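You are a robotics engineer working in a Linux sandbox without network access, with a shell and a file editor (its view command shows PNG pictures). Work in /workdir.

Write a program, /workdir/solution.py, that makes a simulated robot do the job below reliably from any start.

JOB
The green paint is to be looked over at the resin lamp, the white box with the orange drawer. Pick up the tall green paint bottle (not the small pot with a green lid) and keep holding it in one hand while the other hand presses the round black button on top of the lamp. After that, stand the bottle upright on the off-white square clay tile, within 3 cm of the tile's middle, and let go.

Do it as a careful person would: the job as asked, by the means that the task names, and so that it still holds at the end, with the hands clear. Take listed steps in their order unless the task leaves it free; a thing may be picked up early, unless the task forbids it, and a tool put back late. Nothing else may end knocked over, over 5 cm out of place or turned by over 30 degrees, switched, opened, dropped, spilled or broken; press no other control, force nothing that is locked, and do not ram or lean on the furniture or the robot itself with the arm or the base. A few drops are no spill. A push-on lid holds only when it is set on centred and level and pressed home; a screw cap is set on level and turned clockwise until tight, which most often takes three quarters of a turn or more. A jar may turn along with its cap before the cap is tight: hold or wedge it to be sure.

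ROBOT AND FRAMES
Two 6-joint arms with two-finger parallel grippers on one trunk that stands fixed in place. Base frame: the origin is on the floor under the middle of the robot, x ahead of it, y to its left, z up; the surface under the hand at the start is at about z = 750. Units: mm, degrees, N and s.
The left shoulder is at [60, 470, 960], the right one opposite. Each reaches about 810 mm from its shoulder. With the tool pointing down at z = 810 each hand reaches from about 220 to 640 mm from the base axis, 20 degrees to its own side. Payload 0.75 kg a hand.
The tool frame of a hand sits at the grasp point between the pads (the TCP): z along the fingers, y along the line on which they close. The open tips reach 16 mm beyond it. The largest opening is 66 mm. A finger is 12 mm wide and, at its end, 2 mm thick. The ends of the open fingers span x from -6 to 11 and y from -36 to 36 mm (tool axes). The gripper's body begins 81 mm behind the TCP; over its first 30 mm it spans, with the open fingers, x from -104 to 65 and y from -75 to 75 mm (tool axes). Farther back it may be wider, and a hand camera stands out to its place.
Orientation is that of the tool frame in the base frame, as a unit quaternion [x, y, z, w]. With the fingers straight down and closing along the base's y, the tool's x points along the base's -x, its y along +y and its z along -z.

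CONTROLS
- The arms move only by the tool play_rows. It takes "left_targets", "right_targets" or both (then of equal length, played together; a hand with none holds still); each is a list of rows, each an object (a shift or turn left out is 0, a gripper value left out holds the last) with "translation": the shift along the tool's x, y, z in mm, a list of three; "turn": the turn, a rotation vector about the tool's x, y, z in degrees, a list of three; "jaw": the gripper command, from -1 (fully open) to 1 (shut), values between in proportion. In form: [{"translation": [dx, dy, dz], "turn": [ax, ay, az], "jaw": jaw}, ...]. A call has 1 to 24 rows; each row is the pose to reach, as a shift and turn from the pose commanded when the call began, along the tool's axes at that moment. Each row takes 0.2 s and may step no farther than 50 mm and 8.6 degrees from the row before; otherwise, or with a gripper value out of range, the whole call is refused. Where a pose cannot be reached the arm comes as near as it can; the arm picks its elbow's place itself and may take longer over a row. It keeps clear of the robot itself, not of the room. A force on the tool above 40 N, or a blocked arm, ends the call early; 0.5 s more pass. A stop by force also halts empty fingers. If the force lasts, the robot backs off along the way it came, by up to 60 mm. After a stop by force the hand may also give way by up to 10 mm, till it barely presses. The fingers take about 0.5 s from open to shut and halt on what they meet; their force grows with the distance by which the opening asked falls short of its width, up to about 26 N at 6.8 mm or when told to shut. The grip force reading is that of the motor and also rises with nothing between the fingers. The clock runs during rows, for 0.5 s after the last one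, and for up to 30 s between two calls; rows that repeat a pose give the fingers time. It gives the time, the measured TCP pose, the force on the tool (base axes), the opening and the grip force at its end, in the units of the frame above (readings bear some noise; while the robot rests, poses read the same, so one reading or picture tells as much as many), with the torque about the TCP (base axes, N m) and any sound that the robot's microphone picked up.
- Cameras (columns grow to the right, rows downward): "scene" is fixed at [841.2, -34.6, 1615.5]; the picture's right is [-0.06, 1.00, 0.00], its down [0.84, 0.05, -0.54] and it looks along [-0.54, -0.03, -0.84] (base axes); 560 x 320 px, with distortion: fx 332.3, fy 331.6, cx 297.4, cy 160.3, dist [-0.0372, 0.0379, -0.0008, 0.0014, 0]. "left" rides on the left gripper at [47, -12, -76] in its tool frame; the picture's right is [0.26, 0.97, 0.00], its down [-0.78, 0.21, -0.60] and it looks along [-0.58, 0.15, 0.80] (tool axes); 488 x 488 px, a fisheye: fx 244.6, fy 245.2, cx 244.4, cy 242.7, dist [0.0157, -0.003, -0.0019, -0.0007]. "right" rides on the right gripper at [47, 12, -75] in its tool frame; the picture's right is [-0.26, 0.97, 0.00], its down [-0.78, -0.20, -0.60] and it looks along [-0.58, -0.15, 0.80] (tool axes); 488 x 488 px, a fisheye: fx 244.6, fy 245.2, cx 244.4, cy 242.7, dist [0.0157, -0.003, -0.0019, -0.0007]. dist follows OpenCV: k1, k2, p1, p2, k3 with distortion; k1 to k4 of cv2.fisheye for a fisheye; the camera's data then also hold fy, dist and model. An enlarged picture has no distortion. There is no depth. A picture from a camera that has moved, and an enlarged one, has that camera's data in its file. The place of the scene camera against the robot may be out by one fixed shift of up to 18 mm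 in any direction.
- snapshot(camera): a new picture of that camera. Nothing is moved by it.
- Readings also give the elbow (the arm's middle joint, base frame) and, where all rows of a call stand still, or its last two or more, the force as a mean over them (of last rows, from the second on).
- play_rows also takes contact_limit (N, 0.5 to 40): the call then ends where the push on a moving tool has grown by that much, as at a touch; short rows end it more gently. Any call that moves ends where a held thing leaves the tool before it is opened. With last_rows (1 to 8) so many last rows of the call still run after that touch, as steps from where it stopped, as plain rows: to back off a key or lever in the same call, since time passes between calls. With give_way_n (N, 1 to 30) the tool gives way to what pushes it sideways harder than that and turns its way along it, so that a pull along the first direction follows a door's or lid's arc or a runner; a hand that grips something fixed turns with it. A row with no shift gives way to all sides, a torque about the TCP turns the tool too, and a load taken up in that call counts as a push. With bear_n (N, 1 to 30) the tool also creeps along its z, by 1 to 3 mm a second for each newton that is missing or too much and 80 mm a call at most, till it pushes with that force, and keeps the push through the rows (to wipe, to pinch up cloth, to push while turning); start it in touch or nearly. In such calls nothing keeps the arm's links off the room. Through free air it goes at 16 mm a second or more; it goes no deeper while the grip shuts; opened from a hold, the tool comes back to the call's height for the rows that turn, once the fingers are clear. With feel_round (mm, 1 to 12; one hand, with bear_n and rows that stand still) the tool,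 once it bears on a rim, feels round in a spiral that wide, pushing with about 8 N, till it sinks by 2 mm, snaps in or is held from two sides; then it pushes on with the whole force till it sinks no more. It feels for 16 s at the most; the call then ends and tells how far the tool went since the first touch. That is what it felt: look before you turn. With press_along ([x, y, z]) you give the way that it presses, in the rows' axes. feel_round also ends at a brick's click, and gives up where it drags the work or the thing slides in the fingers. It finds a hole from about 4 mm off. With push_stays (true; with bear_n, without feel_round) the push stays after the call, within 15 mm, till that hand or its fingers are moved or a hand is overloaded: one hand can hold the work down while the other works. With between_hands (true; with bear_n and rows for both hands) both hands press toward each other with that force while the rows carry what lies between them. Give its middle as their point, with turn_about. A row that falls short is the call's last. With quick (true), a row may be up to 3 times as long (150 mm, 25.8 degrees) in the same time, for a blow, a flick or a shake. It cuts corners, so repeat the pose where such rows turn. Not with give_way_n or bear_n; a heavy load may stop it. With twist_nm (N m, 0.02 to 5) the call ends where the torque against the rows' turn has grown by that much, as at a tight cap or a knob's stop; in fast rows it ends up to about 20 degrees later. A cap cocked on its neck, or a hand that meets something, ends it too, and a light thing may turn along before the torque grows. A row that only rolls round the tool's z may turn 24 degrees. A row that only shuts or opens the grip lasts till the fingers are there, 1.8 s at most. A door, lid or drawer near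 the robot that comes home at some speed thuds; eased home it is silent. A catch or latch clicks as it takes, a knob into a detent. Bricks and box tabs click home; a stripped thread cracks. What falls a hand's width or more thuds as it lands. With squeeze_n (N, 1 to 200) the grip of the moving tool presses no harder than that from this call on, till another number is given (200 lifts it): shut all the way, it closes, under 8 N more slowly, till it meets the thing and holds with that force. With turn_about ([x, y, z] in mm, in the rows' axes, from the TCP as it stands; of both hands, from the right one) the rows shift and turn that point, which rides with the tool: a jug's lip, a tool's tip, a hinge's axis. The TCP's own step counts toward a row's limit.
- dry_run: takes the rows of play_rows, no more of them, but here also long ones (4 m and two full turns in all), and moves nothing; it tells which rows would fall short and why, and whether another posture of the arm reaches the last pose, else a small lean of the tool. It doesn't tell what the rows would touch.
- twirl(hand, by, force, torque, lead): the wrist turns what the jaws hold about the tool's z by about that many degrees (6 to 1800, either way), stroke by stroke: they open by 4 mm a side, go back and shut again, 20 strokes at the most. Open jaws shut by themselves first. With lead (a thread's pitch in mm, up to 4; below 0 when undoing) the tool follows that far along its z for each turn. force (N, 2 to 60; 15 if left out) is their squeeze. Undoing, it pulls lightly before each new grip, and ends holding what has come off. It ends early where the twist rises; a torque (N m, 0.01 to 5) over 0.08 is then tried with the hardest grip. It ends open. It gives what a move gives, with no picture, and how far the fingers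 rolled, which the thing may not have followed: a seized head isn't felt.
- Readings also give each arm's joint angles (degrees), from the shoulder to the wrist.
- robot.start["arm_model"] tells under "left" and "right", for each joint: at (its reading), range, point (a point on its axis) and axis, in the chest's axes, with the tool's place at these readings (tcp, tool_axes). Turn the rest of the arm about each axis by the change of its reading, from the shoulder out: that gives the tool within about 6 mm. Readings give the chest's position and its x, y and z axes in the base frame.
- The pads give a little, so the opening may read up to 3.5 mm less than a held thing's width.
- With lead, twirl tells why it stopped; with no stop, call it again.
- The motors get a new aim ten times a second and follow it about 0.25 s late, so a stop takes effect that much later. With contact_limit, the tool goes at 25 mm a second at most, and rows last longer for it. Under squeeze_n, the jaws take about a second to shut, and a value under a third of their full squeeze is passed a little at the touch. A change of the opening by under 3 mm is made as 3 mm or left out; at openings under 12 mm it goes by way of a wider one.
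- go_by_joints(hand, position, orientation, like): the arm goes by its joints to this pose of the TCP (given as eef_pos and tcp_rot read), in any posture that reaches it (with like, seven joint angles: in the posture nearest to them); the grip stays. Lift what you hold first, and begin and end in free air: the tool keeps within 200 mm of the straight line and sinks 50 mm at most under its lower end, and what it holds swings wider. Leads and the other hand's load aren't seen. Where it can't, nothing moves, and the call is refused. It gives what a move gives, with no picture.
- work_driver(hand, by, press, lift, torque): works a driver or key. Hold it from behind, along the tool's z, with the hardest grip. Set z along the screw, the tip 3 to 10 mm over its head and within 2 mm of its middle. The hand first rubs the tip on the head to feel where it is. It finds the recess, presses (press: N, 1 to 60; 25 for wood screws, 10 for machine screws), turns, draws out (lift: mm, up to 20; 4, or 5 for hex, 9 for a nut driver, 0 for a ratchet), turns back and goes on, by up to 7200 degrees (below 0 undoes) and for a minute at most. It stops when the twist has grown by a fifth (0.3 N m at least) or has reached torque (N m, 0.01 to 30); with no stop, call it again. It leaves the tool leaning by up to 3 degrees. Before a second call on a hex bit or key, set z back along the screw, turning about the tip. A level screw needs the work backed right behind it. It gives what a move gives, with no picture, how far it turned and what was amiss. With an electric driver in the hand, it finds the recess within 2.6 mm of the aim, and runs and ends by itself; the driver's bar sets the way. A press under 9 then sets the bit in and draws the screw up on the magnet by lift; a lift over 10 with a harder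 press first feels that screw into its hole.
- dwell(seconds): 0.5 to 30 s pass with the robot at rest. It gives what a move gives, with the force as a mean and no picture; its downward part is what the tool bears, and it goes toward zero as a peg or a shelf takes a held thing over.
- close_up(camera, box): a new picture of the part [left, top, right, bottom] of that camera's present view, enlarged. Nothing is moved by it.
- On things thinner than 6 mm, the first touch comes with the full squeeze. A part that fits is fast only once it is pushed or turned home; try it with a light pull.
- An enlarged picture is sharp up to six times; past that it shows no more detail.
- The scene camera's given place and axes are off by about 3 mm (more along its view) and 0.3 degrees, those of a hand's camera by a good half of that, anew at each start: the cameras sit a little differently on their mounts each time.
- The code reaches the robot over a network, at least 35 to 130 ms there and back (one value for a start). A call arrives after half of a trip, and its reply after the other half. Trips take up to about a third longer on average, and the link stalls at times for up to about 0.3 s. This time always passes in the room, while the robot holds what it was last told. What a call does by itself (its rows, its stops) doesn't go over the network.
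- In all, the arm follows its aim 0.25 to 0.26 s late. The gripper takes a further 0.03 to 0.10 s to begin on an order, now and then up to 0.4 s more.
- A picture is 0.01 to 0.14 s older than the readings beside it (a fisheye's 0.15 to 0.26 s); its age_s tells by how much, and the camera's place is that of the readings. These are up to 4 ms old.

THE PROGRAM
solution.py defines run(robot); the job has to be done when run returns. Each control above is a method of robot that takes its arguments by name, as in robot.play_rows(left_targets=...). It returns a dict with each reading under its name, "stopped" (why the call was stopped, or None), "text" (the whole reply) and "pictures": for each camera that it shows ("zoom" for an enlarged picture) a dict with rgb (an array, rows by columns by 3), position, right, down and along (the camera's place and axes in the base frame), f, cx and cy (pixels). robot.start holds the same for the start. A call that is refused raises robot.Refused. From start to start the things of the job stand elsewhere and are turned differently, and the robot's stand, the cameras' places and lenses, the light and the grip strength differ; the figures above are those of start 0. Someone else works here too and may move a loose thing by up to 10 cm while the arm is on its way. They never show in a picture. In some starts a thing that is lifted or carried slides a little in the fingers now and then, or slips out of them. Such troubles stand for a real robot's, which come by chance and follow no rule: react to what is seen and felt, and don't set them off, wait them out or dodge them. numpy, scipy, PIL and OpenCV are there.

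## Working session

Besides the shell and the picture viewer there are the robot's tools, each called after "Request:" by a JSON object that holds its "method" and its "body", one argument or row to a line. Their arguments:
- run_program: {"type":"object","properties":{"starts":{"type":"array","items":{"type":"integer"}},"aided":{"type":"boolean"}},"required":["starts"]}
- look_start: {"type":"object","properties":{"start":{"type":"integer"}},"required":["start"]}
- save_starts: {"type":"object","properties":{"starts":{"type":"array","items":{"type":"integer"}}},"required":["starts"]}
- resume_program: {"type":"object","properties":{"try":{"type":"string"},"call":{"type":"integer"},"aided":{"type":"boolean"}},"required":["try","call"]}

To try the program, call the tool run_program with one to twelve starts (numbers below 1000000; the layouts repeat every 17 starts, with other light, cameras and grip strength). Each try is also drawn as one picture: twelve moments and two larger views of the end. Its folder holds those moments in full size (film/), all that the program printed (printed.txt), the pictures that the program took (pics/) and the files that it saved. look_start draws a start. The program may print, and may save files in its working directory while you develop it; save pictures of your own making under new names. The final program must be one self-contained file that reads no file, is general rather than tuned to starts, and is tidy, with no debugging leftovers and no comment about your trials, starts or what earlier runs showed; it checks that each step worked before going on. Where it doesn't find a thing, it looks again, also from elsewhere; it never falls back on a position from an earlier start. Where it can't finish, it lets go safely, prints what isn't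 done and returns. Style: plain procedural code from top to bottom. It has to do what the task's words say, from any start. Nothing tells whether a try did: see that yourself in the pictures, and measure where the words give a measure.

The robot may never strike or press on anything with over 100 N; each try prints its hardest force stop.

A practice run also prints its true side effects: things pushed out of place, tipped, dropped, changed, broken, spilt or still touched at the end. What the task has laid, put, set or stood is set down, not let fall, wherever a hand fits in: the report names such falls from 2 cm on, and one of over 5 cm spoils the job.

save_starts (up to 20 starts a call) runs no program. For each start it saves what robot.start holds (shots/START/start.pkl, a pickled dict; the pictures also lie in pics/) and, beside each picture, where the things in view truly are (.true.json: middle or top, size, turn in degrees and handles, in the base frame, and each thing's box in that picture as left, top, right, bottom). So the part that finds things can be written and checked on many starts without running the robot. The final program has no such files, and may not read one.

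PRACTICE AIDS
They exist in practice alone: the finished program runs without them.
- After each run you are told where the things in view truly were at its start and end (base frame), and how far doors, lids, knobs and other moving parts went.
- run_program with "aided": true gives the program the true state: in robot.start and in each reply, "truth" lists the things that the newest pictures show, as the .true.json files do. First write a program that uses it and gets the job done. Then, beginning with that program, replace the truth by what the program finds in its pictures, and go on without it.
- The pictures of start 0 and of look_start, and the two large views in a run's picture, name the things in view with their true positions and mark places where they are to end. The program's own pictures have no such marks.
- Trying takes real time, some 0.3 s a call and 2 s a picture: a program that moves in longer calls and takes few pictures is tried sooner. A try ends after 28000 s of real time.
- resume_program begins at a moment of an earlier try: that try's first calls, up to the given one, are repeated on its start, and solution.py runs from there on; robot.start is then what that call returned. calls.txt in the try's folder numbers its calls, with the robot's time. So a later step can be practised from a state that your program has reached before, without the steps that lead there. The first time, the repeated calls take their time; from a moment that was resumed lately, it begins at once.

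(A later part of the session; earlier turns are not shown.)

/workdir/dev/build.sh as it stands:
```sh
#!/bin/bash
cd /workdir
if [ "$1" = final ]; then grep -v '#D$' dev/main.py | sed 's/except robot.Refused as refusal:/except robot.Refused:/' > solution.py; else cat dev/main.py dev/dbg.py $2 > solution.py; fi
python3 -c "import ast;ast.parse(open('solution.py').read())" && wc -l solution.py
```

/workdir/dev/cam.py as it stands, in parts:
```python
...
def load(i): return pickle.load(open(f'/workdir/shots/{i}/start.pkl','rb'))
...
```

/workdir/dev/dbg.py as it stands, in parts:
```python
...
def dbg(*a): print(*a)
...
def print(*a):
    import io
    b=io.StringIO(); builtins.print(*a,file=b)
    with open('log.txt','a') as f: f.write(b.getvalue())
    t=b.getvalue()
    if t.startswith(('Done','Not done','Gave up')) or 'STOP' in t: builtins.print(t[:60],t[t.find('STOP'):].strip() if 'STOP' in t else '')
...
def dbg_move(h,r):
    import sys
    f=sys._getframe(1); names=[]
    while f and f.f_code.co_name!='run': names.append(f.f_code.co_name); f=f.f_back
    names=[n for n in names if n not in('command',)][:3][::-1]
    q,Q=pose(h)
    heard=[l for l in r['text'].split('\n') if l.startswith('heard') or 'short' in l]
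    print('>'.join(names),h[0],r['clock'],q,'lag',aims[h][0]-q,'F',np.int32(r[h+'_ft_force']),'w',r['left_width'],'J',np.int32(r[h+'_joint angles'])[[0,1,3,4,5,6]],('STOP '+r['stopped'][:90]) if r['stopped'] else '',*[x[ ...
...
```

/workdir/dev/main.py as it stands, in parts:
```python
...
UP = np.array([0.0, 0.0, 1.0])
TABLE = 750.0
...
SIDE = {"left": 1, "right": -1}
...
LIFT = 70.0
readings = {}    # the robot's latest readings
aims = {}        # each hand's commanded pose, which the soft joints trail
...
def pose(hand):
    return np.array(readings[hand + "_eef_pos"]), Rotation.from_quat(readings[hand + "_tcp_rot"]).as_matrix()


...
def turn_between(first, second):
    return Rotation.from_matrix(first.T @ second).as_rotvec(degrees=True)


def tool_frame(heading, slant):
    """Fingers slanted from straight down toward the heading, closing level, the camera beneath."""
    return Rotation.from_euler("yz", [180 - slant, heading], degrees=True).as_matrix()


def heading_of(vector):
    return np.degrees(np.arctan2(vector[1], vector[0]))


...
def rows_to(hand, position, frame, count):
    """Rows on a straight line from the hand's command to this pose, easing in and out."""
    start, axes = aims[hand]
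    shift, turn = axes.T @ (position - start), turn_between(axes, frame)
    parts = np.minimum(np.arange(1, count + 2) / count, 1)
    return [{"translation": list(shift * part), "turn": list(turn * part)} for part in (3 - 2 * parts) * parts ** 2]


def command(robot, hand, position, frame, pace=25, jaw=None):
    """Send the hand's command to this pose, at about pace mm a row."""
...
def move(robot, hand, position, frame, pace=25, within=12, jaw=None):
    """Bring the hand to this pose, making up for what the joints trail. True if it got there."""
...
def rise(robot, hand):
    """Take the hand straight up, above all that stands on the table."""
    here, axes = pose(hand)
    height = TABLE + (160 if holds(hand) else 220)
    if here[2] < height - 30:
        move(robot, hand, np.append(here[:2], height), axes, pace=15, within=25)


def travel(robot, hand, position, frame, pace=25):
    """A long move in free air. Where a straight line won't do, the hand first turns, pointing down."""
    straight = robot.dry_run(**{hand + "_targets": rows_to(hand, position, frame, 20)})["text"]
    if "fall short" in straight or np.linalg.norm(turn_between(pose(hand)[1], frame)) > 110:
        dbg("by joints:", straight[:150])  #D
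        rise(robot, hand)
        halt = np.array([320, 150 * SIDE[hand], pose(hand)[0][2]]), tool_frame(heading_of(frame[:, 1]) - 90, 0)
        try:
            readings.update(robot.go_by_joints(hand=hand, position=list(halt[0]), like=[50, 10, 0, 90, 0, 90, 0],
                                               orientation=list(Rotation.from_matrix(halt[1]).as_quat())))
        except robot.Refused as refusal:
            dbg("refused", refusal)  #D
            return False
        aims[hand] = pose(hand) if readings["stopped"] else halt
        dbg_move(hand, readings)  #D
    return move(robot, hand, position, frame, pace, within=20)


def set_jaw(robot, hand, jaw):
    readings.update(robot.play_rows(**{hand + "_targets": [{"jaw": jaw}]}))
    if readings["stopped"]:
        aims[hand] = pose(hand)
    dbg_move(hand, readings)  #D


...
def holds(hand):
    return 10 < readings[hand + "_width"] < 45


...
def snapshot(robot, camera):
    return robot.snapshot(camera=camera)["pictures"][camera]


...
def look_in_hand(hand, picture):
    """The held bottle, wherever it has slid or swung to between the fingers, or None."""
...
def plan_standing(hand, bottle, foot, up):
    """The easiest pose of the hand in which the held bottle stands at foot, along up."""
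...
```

Request:
{"method": "resume_program", "body": {
  "try": "025_start3004",
  "call": 45
}}

```text
start 3004: the program ran to its end; ended at 57 s after 4 calls; force stops 0; side effects: stock2 green tipped; stock2 green is still touched; picture: runs/027_start3004/film.png
truly, at the start (base frame, mm): acrylic paint bottle middle [314.0, -155.0, 799.0], turned 43.0 degrees; resin lamp button middle [685.0, -130.0, 843.0], slid to -0.0 (shut 0.0, open 2.0); dry clay tile middle [310.0, -26.0, 754.0], turned 18.0 degrees; lid middle [314.0, -155.0, 846.0], turned 43.0 degrees; clay disc middle [511.0, 71.0, 754.0], turned -90.0 degrees; clay disc middle [510.0, 141.0, 754.0], turned -90.0 degrees; rinsing cup middle [575.0, 22.0, 788.0], turned -90.0 degrees; yellow clay ball middle [616.0, 100.0, 763.0]; pink polymer clay slab middle [510.0, -220.0, 754.0], turned -84.0 degrees; clay roller crank middle [616.0, -443.0, 874.0], turned to 0.0 degrees (shut 0.0, open 360.0); back roller middle [644.0, -395.0, 855.0], turned to 0.0 degrees (shut 0.0, open 360.0); green paint pot lid middle [699.0, 119.0, 779.0], turned -90.0 degrees; green paint pot middle [699.0, 119.0, 765.0], turned -90.0 degrees; resin lamp drawer middle [683.0, -80.0, 774.0], slid to 0.0 (shut 0.0, open 100.0); resin pot lid middle [722.0, 59.0, 779.0], turned -90.0 degrees; sponge middle [635.0, -215.0, 766.0]
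truly, at the end (base frame, mm): acrylic paint bottle middle [336.0, -110.0, 899.0], turned -28.0 degrees; resin lamp button middle [685.0, -130.0, 843.0], slid to -0.0 (shut 0.0, open 2.0); dry clay tile middle [310.0, -25.0, 754.0], turned 18.0 degrees; lid middle [353.0, -66.0, 899.0], turned -28.0 degrees; pink polymer clay slab middle [510.0, -220.0, 754.0], turned -84.0 degrees; clay disc middle [511.0, 71.0, 754.0], turned -90.0 degrees; rinsing cup middle [575.0, 22.0, 788.0], turned -90.0 degrees; clay disc middle [510.0, 141.0, 754.0], turned -90.0 degrees; clay roller crank middle [616.0, -443.0, 874.0], turned to 0.0 degrees (shut 0.0, open 360.0); sponge middle [635.0, -215.0, 766.0]; resin lamp drawer middle [683.0, -80.0, 774.0], slid to 0.0 (shut 0.0, open 100.0); back roller middle [644.0, -395.0, 855.0], turned to 0.0 degrees (shut 0.0, open 360.0); resin lamp middle [720.0, -80.0, 795.0], turned -90.0 degrees
truly, parts that move: resin lamp button slides from 0 (shut) to 2 (open) mm: -0 at the start, -0 to -0 on the way, -0 at the end; clay roller crank turns from 0 (shut) to 360 (open) degrees: 0 at the start, 0 to 0 on the way, 0 at the end; back roller turns from 0 (shut) to 360 (open) degrees: 0 at the start, 0 to 0 on the way, 0 at the end; resin lamp drawer slides from 0 (shut) to 100 (open) mm: 0 at the start, 0 to 0 on the way, 0 at the end
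pose [ 340.7 -106.2  911.3] 
 [[-0.2 -1.  -0.2]
 [-0.8  0.3 -0.6]
 [ 0.6  0.1 -0.8]] J [54.4, 49.7, 0.0, 48.7, 37.0, 63.4, 116.4]
held [ 324.9 -151.5  911. ] [ 0.3  0.9 -0.1]
target [ 323.7 -146.   867.6] 
 [[ 0.   1.  -0. ]
 [ 0.5 -0.  -0.8]
 [-0.8 -0.  -0.5]] turn [ 26.7 -21.1 168.8] 172.14640793642752
every row is in reach
halt [320.  150.  911.3] -91.83667097527604
refused it found no way there; nothing moved
[]
```

```bash
cd /workdir && cat > dev/x_refused.py <<'EOF'

def run(robot):
    readings.update(robot.start)
    readings.update(robot.play_rows(left_targets=[{}]))
    aims.update({hand: pose(hand) for hand in SIDE})
    P = builtins.print
    start = pose("left"); J0 = readings["left_joint angles"]
    def go(p, R, like):
        try:
            kw = {"like": like} if like is not None else {}
            r = robot.go_by_joints(hand="left", position=list(map(float, p)), orientation=list(Rotation.from_matrix(R).as_quat()), **kw)
            readings.update(r); aims["left"] = (np.array(p, float), R)
            return "went %s %s" % (np.int32(r["left_joint angles"]), r["stopped"])
        except robot.Refused as e:
            return "refused " + str(e)[:40]
    like = [50, 10, 0, 90, 0, 90, 0]
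    for p, h, l in (([320, 150, 911], -92, None), ([320, 150, 990], -92, like), ([320, 0, 911], -92, like), ([340, -106, 911], -92, like), ([340, -106, 970], -92, like), ([320, 150, 911], -60, like), ([320, 150, 911], -120, like), ([380, 100, 950], -92, like)):
        res = go(p, tool_frame(h, 0), l)
        P(p, h, l is not None, res)
        if res.startswith("went"):
            P("   back", go(start[0], start[1], J0))
EOF
dev/build.sh dbg dev/x_refused.py
```

```text
906 solution.py
```

Request:
{"method": "resume_program", "body": {
  "try": "025_start3004",
  "call": 45
}}

```text
start 3004: the program ran to its end; ended at 62 s after 10 calls; force stops 0; side effects: stock2 green tipped; stock2 green is still touched; picture: runs/028_start3004/film.png
truly, at the start (base frame, mm): acrylic paint bottle middle [314.0, -155.0, 799.0], turned 43.0 degrees; resin lamp button middle [685.0, -130.0, 843.0], slid to -0.0 (shut 0.0, open 2.0); dry clay tile middle [310.0, -26.0, 754.0], turned 18.0 degrees; lid middle [314.0, -155.0, 846.0], turned 43.0 degrees; clay disc middle [511.0, 71.0, 754.0], turned -90.0 degrees; clay disc middle [510.0, 141.0, 754.0], turned -90.0 degrees; rinsing cup middle [575.0, 22.0, 788.0], turned -90.0 degrees; yellow clay ball middle [616.0, 100.0, 763.0]; pink polymer clay slab middle [510.0, -220.0, 754.0], turned -84.0 degrees; clay roller crank middle [616.0, -443.0, 874.0], turned to 0.0 degrees (shut 0.0, open 360.0); back roller middle [644.0, -395.0, 855.0], turned to 0.0 degrees (shut 0.0, open 360.0); green paint pot lid middle [699.0, 119.0, 779.0], turned -90.0 degrees; green paint pot middle [699.0, 119.0, 765.0], turned -90.0 degrees; resin lamp drawer middle [683.0, -80.0, 774.0], slid to 0.0 (shut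 0.0, open 100.0); resin pot lid middle [722.0, 59.0, 779.0], turned -90.0 degrees; sponge middle [635.0, -215.0, 766.0]
truly, at the end (base frame, mm): acrylic paint bottle middle [336.0, -104.0, 863.0], turned -12.0 degrees; resin lamp button middle [685.0, -130.0, 843.0], slid to -0.0 (shut 0.0, open 2.0); dry clay tile middle [310.0, -25.0, 754.0], turned 18.0 degrees; lid middle [352.0, -60.0, 864.0], turned -12.0 degrees; pink polymer clay slab middle [510.0, -220.0, 754.0], turned -84.0 degrees; clay disc middle [511.0, 71.0, 754.0], turned -90.0 degrees; rinsing cup middle [575.0, 22.0, 788.0], turned -90.0 degrees; clay disc middle [510.0, 141.0, 754.0], turned -90.0 degrees; sponge middle [635.0, -215.0, 766.0]; clay roller crank middle [616.0, -443.0, 874.0], turned to 0.0 degrees (shut 0.0, open 360.0); resin lamp drawer middle [683.0, -80.0, 774.0], slid to 0.0 (shut 0.0, open 100.0); back roller middle [644.0, -395.0, 855.0], turned to 0.0 degrees (shut 0.0, open 360.0); resin lamp middle [720.0, -80.0, 795.0], turned -90.0 degrees
truly, parts that move: resin lamp button slides from 0 (shut) to 2 (open) mm: -0 at the start, -0 to -0 on the way, -0 at the end; clay roller crank turns from 0 (shut) to 360 (open) degrees: 0 at the start, 0 to 0 on the way, 0 at the end; back roller turns from 0 (shut) to 360 (open) degrees: 0 at the start, 0 to 0 on the way, 0 at the end; resin lamp drawer slides from 0 (shut) to 100 (open) mm: 0 at the start, 0 to 0 on the way, 0 at the end
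[320, 150, 911] -92 False refused it found no way there; nothing moved
[320, 150, 990] -92 True refused it found no way there; nothing moved
[320, 0, 911] -92 True refused it found no way there; nothing moved
[340, -106, 911] -92 True refused it found no way there; nothing moved
[340, -106, 970] -92 True refused it found no way there; nothing moved
[320, 150, 911] -60 True went [51 18  0 98  0 66 -8] None
   back went [ 54  53   0  48  36  63 116] None
[320, 150, 911] -120 True refused it found no way there; nothing moved
[380, 100, 950] -92 True refused it found no way there; nothing moved
```

```bash
cd /workdir && python3 - <<'EOF'
s=open('dev/x_refused.py').read()
s=s[:s.index("    for p, h, l in")]+'''    for h in (-85, -75, -60, -92, -120, -170, -205, -50, 100, -50, 60, -92, -50, 100, -200):
        P(h, go([320, 150, 911], tool_frame(h, 0), like))
'''
open('dev/x_refused.py','w').write(s)
EOF
dev/build.sh dbg dev/x_refused.py; python3 -c "
import pickle
m=pickle.load(open('shots/1/start.pkl','rb'))['arm_model']['left']
print([ (j['range']) for j in (m['joints'] if isinstance(m,dict) else m)])"
```

```text
903 solution.pyTraceback (most recent call last):
  File "<string>", line 4, in <module>
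    print([ (j['range']) for j in (m['joints'] if isinstance(m,dict) else m)])
                                   ~^^^^^^^^^^
KeyError: 'joints'
```

Request:
{"method": "resume_program", "body": {
  "try": "025_start3004",
  "call": 45
}}

```text
start 3004: the program ran to its end; ended at 89 s after 16 calls; force stops 0; side effects: stock2 green tipped; stock2 green is still touched; picture: runs/029_start3004/film.png
truly, at the start (base frame, mm): acrylic paint bottle middle [314.0, -155.0, 799.0], turned 43.0 degrees; resin lamp button middle [685.0, -130.0, 843.0], slid to -0.0 (shut 0.0, open 2.0); dry clay tile middle [310.0, -26.0, 754.0], turned 18.0 degrees; lid middle [314.0, -155.0, 846.0], turned 43.0 degrees; clay disc middle [511.0, 71.0, 754.0], turned -90.0 degrees; clay disc middle [510.0, 141.0, 754.0], turned -90.0 degrees; rinsing cup middle [575.0, 22.0, 788.0], turned -90.0 degrees; yellow clay ball middle [616.0, 100.0, 763.0]; pink polymer clay slab middle [510.0, -220.0, 754.0], turned -84.0 degrees; clay roller crank middle [616.0, -443.0, 874.0], turned to 0.0 degrees (shut 0.0, open 360.0); back roller middle [644.0, -395.0, 855.0], turned to 0.0 degrees (shut 0.0, open 360.0); green paint pot lid middle [699.0, 119.0, 779.0], turned -90.0 degrees; green paint pot middle [699.0, 119.0, 765.0], turned -90.0 degrees; resin lamp drawer middle [683.0, -80.0, 774.0], slid to 0.0 (shut 0.0, open 100.0); resin pot lid middle [722.0, 59.0, 779.0], turned -90.0 degrees; sponge middle [635.0, -215.0, 766.0]
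truly, at the end (base frame, mm): acrylic paint bottle middle [320.0, 150.0, 889.0], turned 114.0 degrees; resin lamp button middle [685.0, -130.0, 843.0], slid to -0.0 (shut 0.0, open 2.0); dry clay tile middle [310.0, -25.0, 754.0], turned 18.0 degrees; lid middle [280.0, 167.0, 907.0], turned 114.0 degrees; clay disc middle [510.0, 141.0, 754.0], turned -90.0 degrees; clay disc middle [511.0, 71.0, 754.0], turned -90.0 degrees; rinsing cup middle [575.0, 22.0, 788.0], turned -90.0 degrees; clay roller crank middle [616.0, -443.0, 874.0], turned to 0.0 degrees (shut 0.0, open 360.0); back roller middle [644.0, -395.0, 855.0], turned to 0.0 degrees (shut 0.0, open 360.0); ribbed modelling tool middle [562.0, 424.0, 754.0], turned -160.0 degrees; pink polymer clay slab middle [510.0, -220.0, 754.0], turned -84.0 degrees; resin lamp drawer middle [683.0, -80.0, 774.0], slid to 0.0 (shut 0.0, open 100.0)
truly, parts that move: resin lamp button slides from 0 (shut) to 2 (open) mm: -0 at the start, -0 to -0 on the way, -0 at the end; clay roller crank turns from 0 (shut) to 360 (open) degrees: 0 at the start, 0 to 0 on the way, 0 at the end; back roller turns from 0 (shut) to 360 (open) degrees: 0 at the start, 0 to 0 on the way, 0 at the end; resin lamp drawer slides from 0 (shut) to 100 (open) mm: 0 at the start, 0 to 0 on the way, 0 at the end
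-85 went [ 51  18   0  98   0  66 -33] None
-75 went [ 51  17   0  98   0  66 -24] None
-60 went [51 17  0 98  0 66 -9] None
-92 went [ 51  17   0  98   0  66 -40] None
-120 went [ 51  17   0  98   0  66 -68] None
-170 went [  51   17    0   98    0   66 -118] None
-205 went [  51   17    0   98    0   66 -153] None
-50 went [50 17  0 98  0 66  0] None
100 went [ 50  17   0  98   0  66 150] None
-50 went [50 17  0 98  0 66  0] None
60 went [ 50  17   0  98   0  66 110] None
-92 went [ 50  17   0  98   0  66 -41] None
-50 went [50 17  0 98  0 66  0] None
100 went [ 50  17   0  98   0  66 150] None
-200 went [  50   17    0   98    0   65 -148] None
```

```bash
cd /workdir && python3 - <<'EOF'
s=open('dev/main.py').read()
a=s.index("def travel(robot"); b=s.index("def set_jaw(")
s=s[:a]+'''def point_down(robot, hand, heading):
    """Go by the joints to an easy posture with the fingers down. False if there is no way there."""
    position, frame = np.array([320, 150 * SIDE[hand], pose(hand)[0][2]]), tool_frame(heading, 0)
    try:
        readings.update(robot.go_by_joints(hand=hand, position=list(position), like=[50, 10, 0, 90, 0, 90, 0],
                                           orientation=list(Rotation.from_matrix(frame).as_quat())))
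    except robot.Refused as refusal:
        dbg("refused", heading, refusal)  #D
        return False
    aims[hand] = pose(hand) if readings["stopped"] else (position, frame)
    dbg_move(hand, readings)  #D
    return True


def travel(robot, hand, position, frame, pace=25):
    """A long move in free air. Where a straight line won't do, the hand first turns, pointing down."""
    in_reach = "fall short" not in robot.dry_run(**{hand + "_targets": rows_to(hand, position, frame, 20)})["text"]
    if not in_reach or np.linalg.norm(turn_between(pose(hand)[1], frame)) > 110:
        dbg("by joints, in reach:", in_reach)  #D
        rise(robot, hand)
        heading = heading_of(frame[:, 1]) - 90
        for legs in ([heading], [heading + 50, heading], [heading - 50, heading]):
            turned = all(point_down(robot, hand, leg) for leg in legs)
            if turned:
                break
        if not turned and not in_reach:
            return False
    return move(robot, hand, position, frame, pace, within=20)


'''+s[b:]
open('dev/main.py','w').write(s)
EOF
cat > dev/x_cont.py <<'EOF'

_take, _run, _first = take_bottle, run, [True]
def take_bottle(robot):
    if not _first:
        return _take(robot)
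    _first.pop()
    held = look_in_hand("left", snapshot(robot, "left"))
    print("travel ->", travel(robot, "left", *plan_standing("left", held, np.append(held["foot"][:2], TABLE + LIFT), UP)))
    return UP
def run(robot):
    robot.start.update(robot.play_rows(left_targets=[{}]))
    _run(robot)
EOF
cat > dev/x_drop.py <<'EOF'

_pick, _once = pick_up, [True]
def pick_up(robot, hand, bottle):
    seen = _pick(robot, hand, bottle)
    if seen is not None and _once and holds(hand):
        _once.pop()
        rng = np.random.default_rng(int(abs(robot.start["left_eef_pos"][0]) * 10))
        a = rng.uniform(0, 2 * np.pi)
        p, R = aims[hand]
        tilt = Rotation.from_rotvec(rng.uniform(12, 24) * np.array([np.cos(a), np.sin(a), 0]), degrees=True).as_matrix()
        command(robot, hand, p - 15 * UP, tilt @ R)
        set_jaw(robot, hand, -0.6)
        print("DROPPED")
        command(robot, hand, p + 30 * UP, R)
        set_jaw(robot, hand, 1)
    return seen
EOF
dev/build.sh dbg dev/x_cont.py
```

```text
909 solution.py
```

Request:
{"method": "resume_program", "body": {
  "try": "025_start3004",
  "call": 45
}}

```text
start 3004: the program ran to its end; ended at 122 s after 56 calls; force stops 0; side effects: none; picture: runs/030_start3004/film.png
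truly, at the start (base frame, mm): acrylic paint bottle middle [314.0, -155.0, 799.0], turned 43.0 degrees; resin lamp button middle [685.0, -130.0, 843.0], slid to -0.0 (shut 0.0, open 2.0); dry clay tile middle [310.0, -26.0, 754.0], turned 18.0 degrees; lid middle [314.0, -155.0, 846.0], turned 43.0 degrees; clay disc middle [511.0, 71.0, 754.0], turned -90.0 degrees; clay disc middle [510.0, 141.0, 754.0], turned -90.0 degrees; rinsing cup middle [575.0, 22.0, 788.0], turned -90.0 degrees; yellow clay ball middle [616.0, 100.0, 763.0]; pink polymer clay slab middle [510.0, -220.0, 754.0], turned -84.0 degrees; clay roller crank middle [616.0, -443.0, 874.0], turned to 0.0 degrees (shut 0.0, open 360.0); back roller middle [644.0, -395.0, 855.0], turned to 0.0 degrees (shut 0.0, open 360.0); green paint pot lid middle [699.0, 119.0, 779.0], turned -90.0 degrees; green paint pot middle [699.0, 119.0, 765.0], turned -90.0 degrees; resin lamp drawer middle [683.0, -80.0, 774.0], slid to 0.0 (shut 0.0, open 100.0); resin pot lid middle [722.0, 59.0, 779.0], turned -90.0 degrees; sponge middle [635.0, -215.0, 766.0]
truly, at the end (base frame, mm): acrylic paint bottle middle [309.0, -31.0, 807.0], turned -107.0 degrees; resin lamp button middle [685.0, -130.0, 843.0], slid to -0.0 (shut 0.0, open 2.0); dry clay tile middle [310.0, -25.0, 754.0], turned 18.0 degrees; lid middle [308.0, -31.0, 854.0], turned -107.0 degrees; clay disc middle [511.0, 71.0, 754.0], turned -90.0 degrees; clay disc middle [510.0, 141.0, 754.0], turned -90.0 degrees; rinsing cup middle [575.0, 22.0, 788.0], turned -90.0 degrees; clay roller crank middle [616.0, -443.0, 874.0], turned to 0.0 degrees (shut 0.0, open 360.0); yellow clay ball middle [616.0, 100.0, 763.0]; back roller middle [644.0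, -395.0, 855.0], turned to 0.0 degrees (shut 0.0, open 360.0); pink polymer clay slab middle [510.0, -220.0, 754.0], turned -84.0 degrees; green paint pot lid middle [699.0, 119.0, 779.0], turned -90.0 degrees; green paint pot middle [699.0, 119.0, 765.0], turned -90.0 degrees; resin lamp drawer middle [683.0, -80.0, 774.0], slid to 0.0 (shut 0.0, open 100.0); red paint pot lid middle [688.0, 242.0, 779.0], turned -90.0 degrees
truly, parts that move: resin lamp button slides from 0 (shut) to 2 (open) mm: -0 at the start, -0 to 1.5 on the way, -0 at the end; clay roller crank turns from 0 (shut) to 360 (open) degrees: 0 at the start, 0 to 0 on the way, 0 at the end; back roller turns from 0 (shut) to 360 (open) degrees: 0 at the start, 0 to 0 on the way, 0 at the end; resin lamp drawer slides from 0 (shut) to 100 (open) mm: 0 at the start, 0 to 0 on the way, 0 at the end; banding wheel plate turns from 0 (shut) to 360 (open) degrees: -0 at the start, -0 to -0 on the way, -0 at the end
Done.
```

```bash
cd /workdir && grep -n -m8 -i "refused\|joints\|point_down\|travel" runs/030_start3004/log.txt | cut -c1-170; dev/build.sh dbg dev/x_drop.py
```

```text
6:by joints, in reach: True
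7:refused -91.91952588062567 it found no way there; nothing moved
8:travel><genexpr>>point_down l 60.9 [317.6 150.6 895.1] lag [ 2.4 -0.6 16.2] F [  9 -13  -2] w 33.0 J [51 18 98  0 66  9] 
9:travel><genexpr>>point_down l 62.3 [318.4 150.7 887.8] lag [ 1.6 -0.7  7.3] F [ 5 -6  2] w 33.0 J [ 51  17  99   0  63 -40] 
10:take_bottle>travel>move l 65.5 [ 322.5 -141.7  854.1] lag [ 1.8 -5.3 13.7] F [-9 16  4] w 32.4 J [ 59  47  71  69  28 -87] 
11:travel -> True
31:park>travel>move r 94.6 [ 353.5 -418.9 1086.7] lag [-3.5 -1.1  3.3] F [8 3 1] w 32.4 J [  9 -17 103   0  84   0] 
35:view_tile>travel>move l 99.7 [362.7  55.1 849.3] lag [ 3.6 -3.1 22.1] F [10 -9 -9] w 32.1 J [  38   30  111   99   43 -134] 
913 solution.py
```

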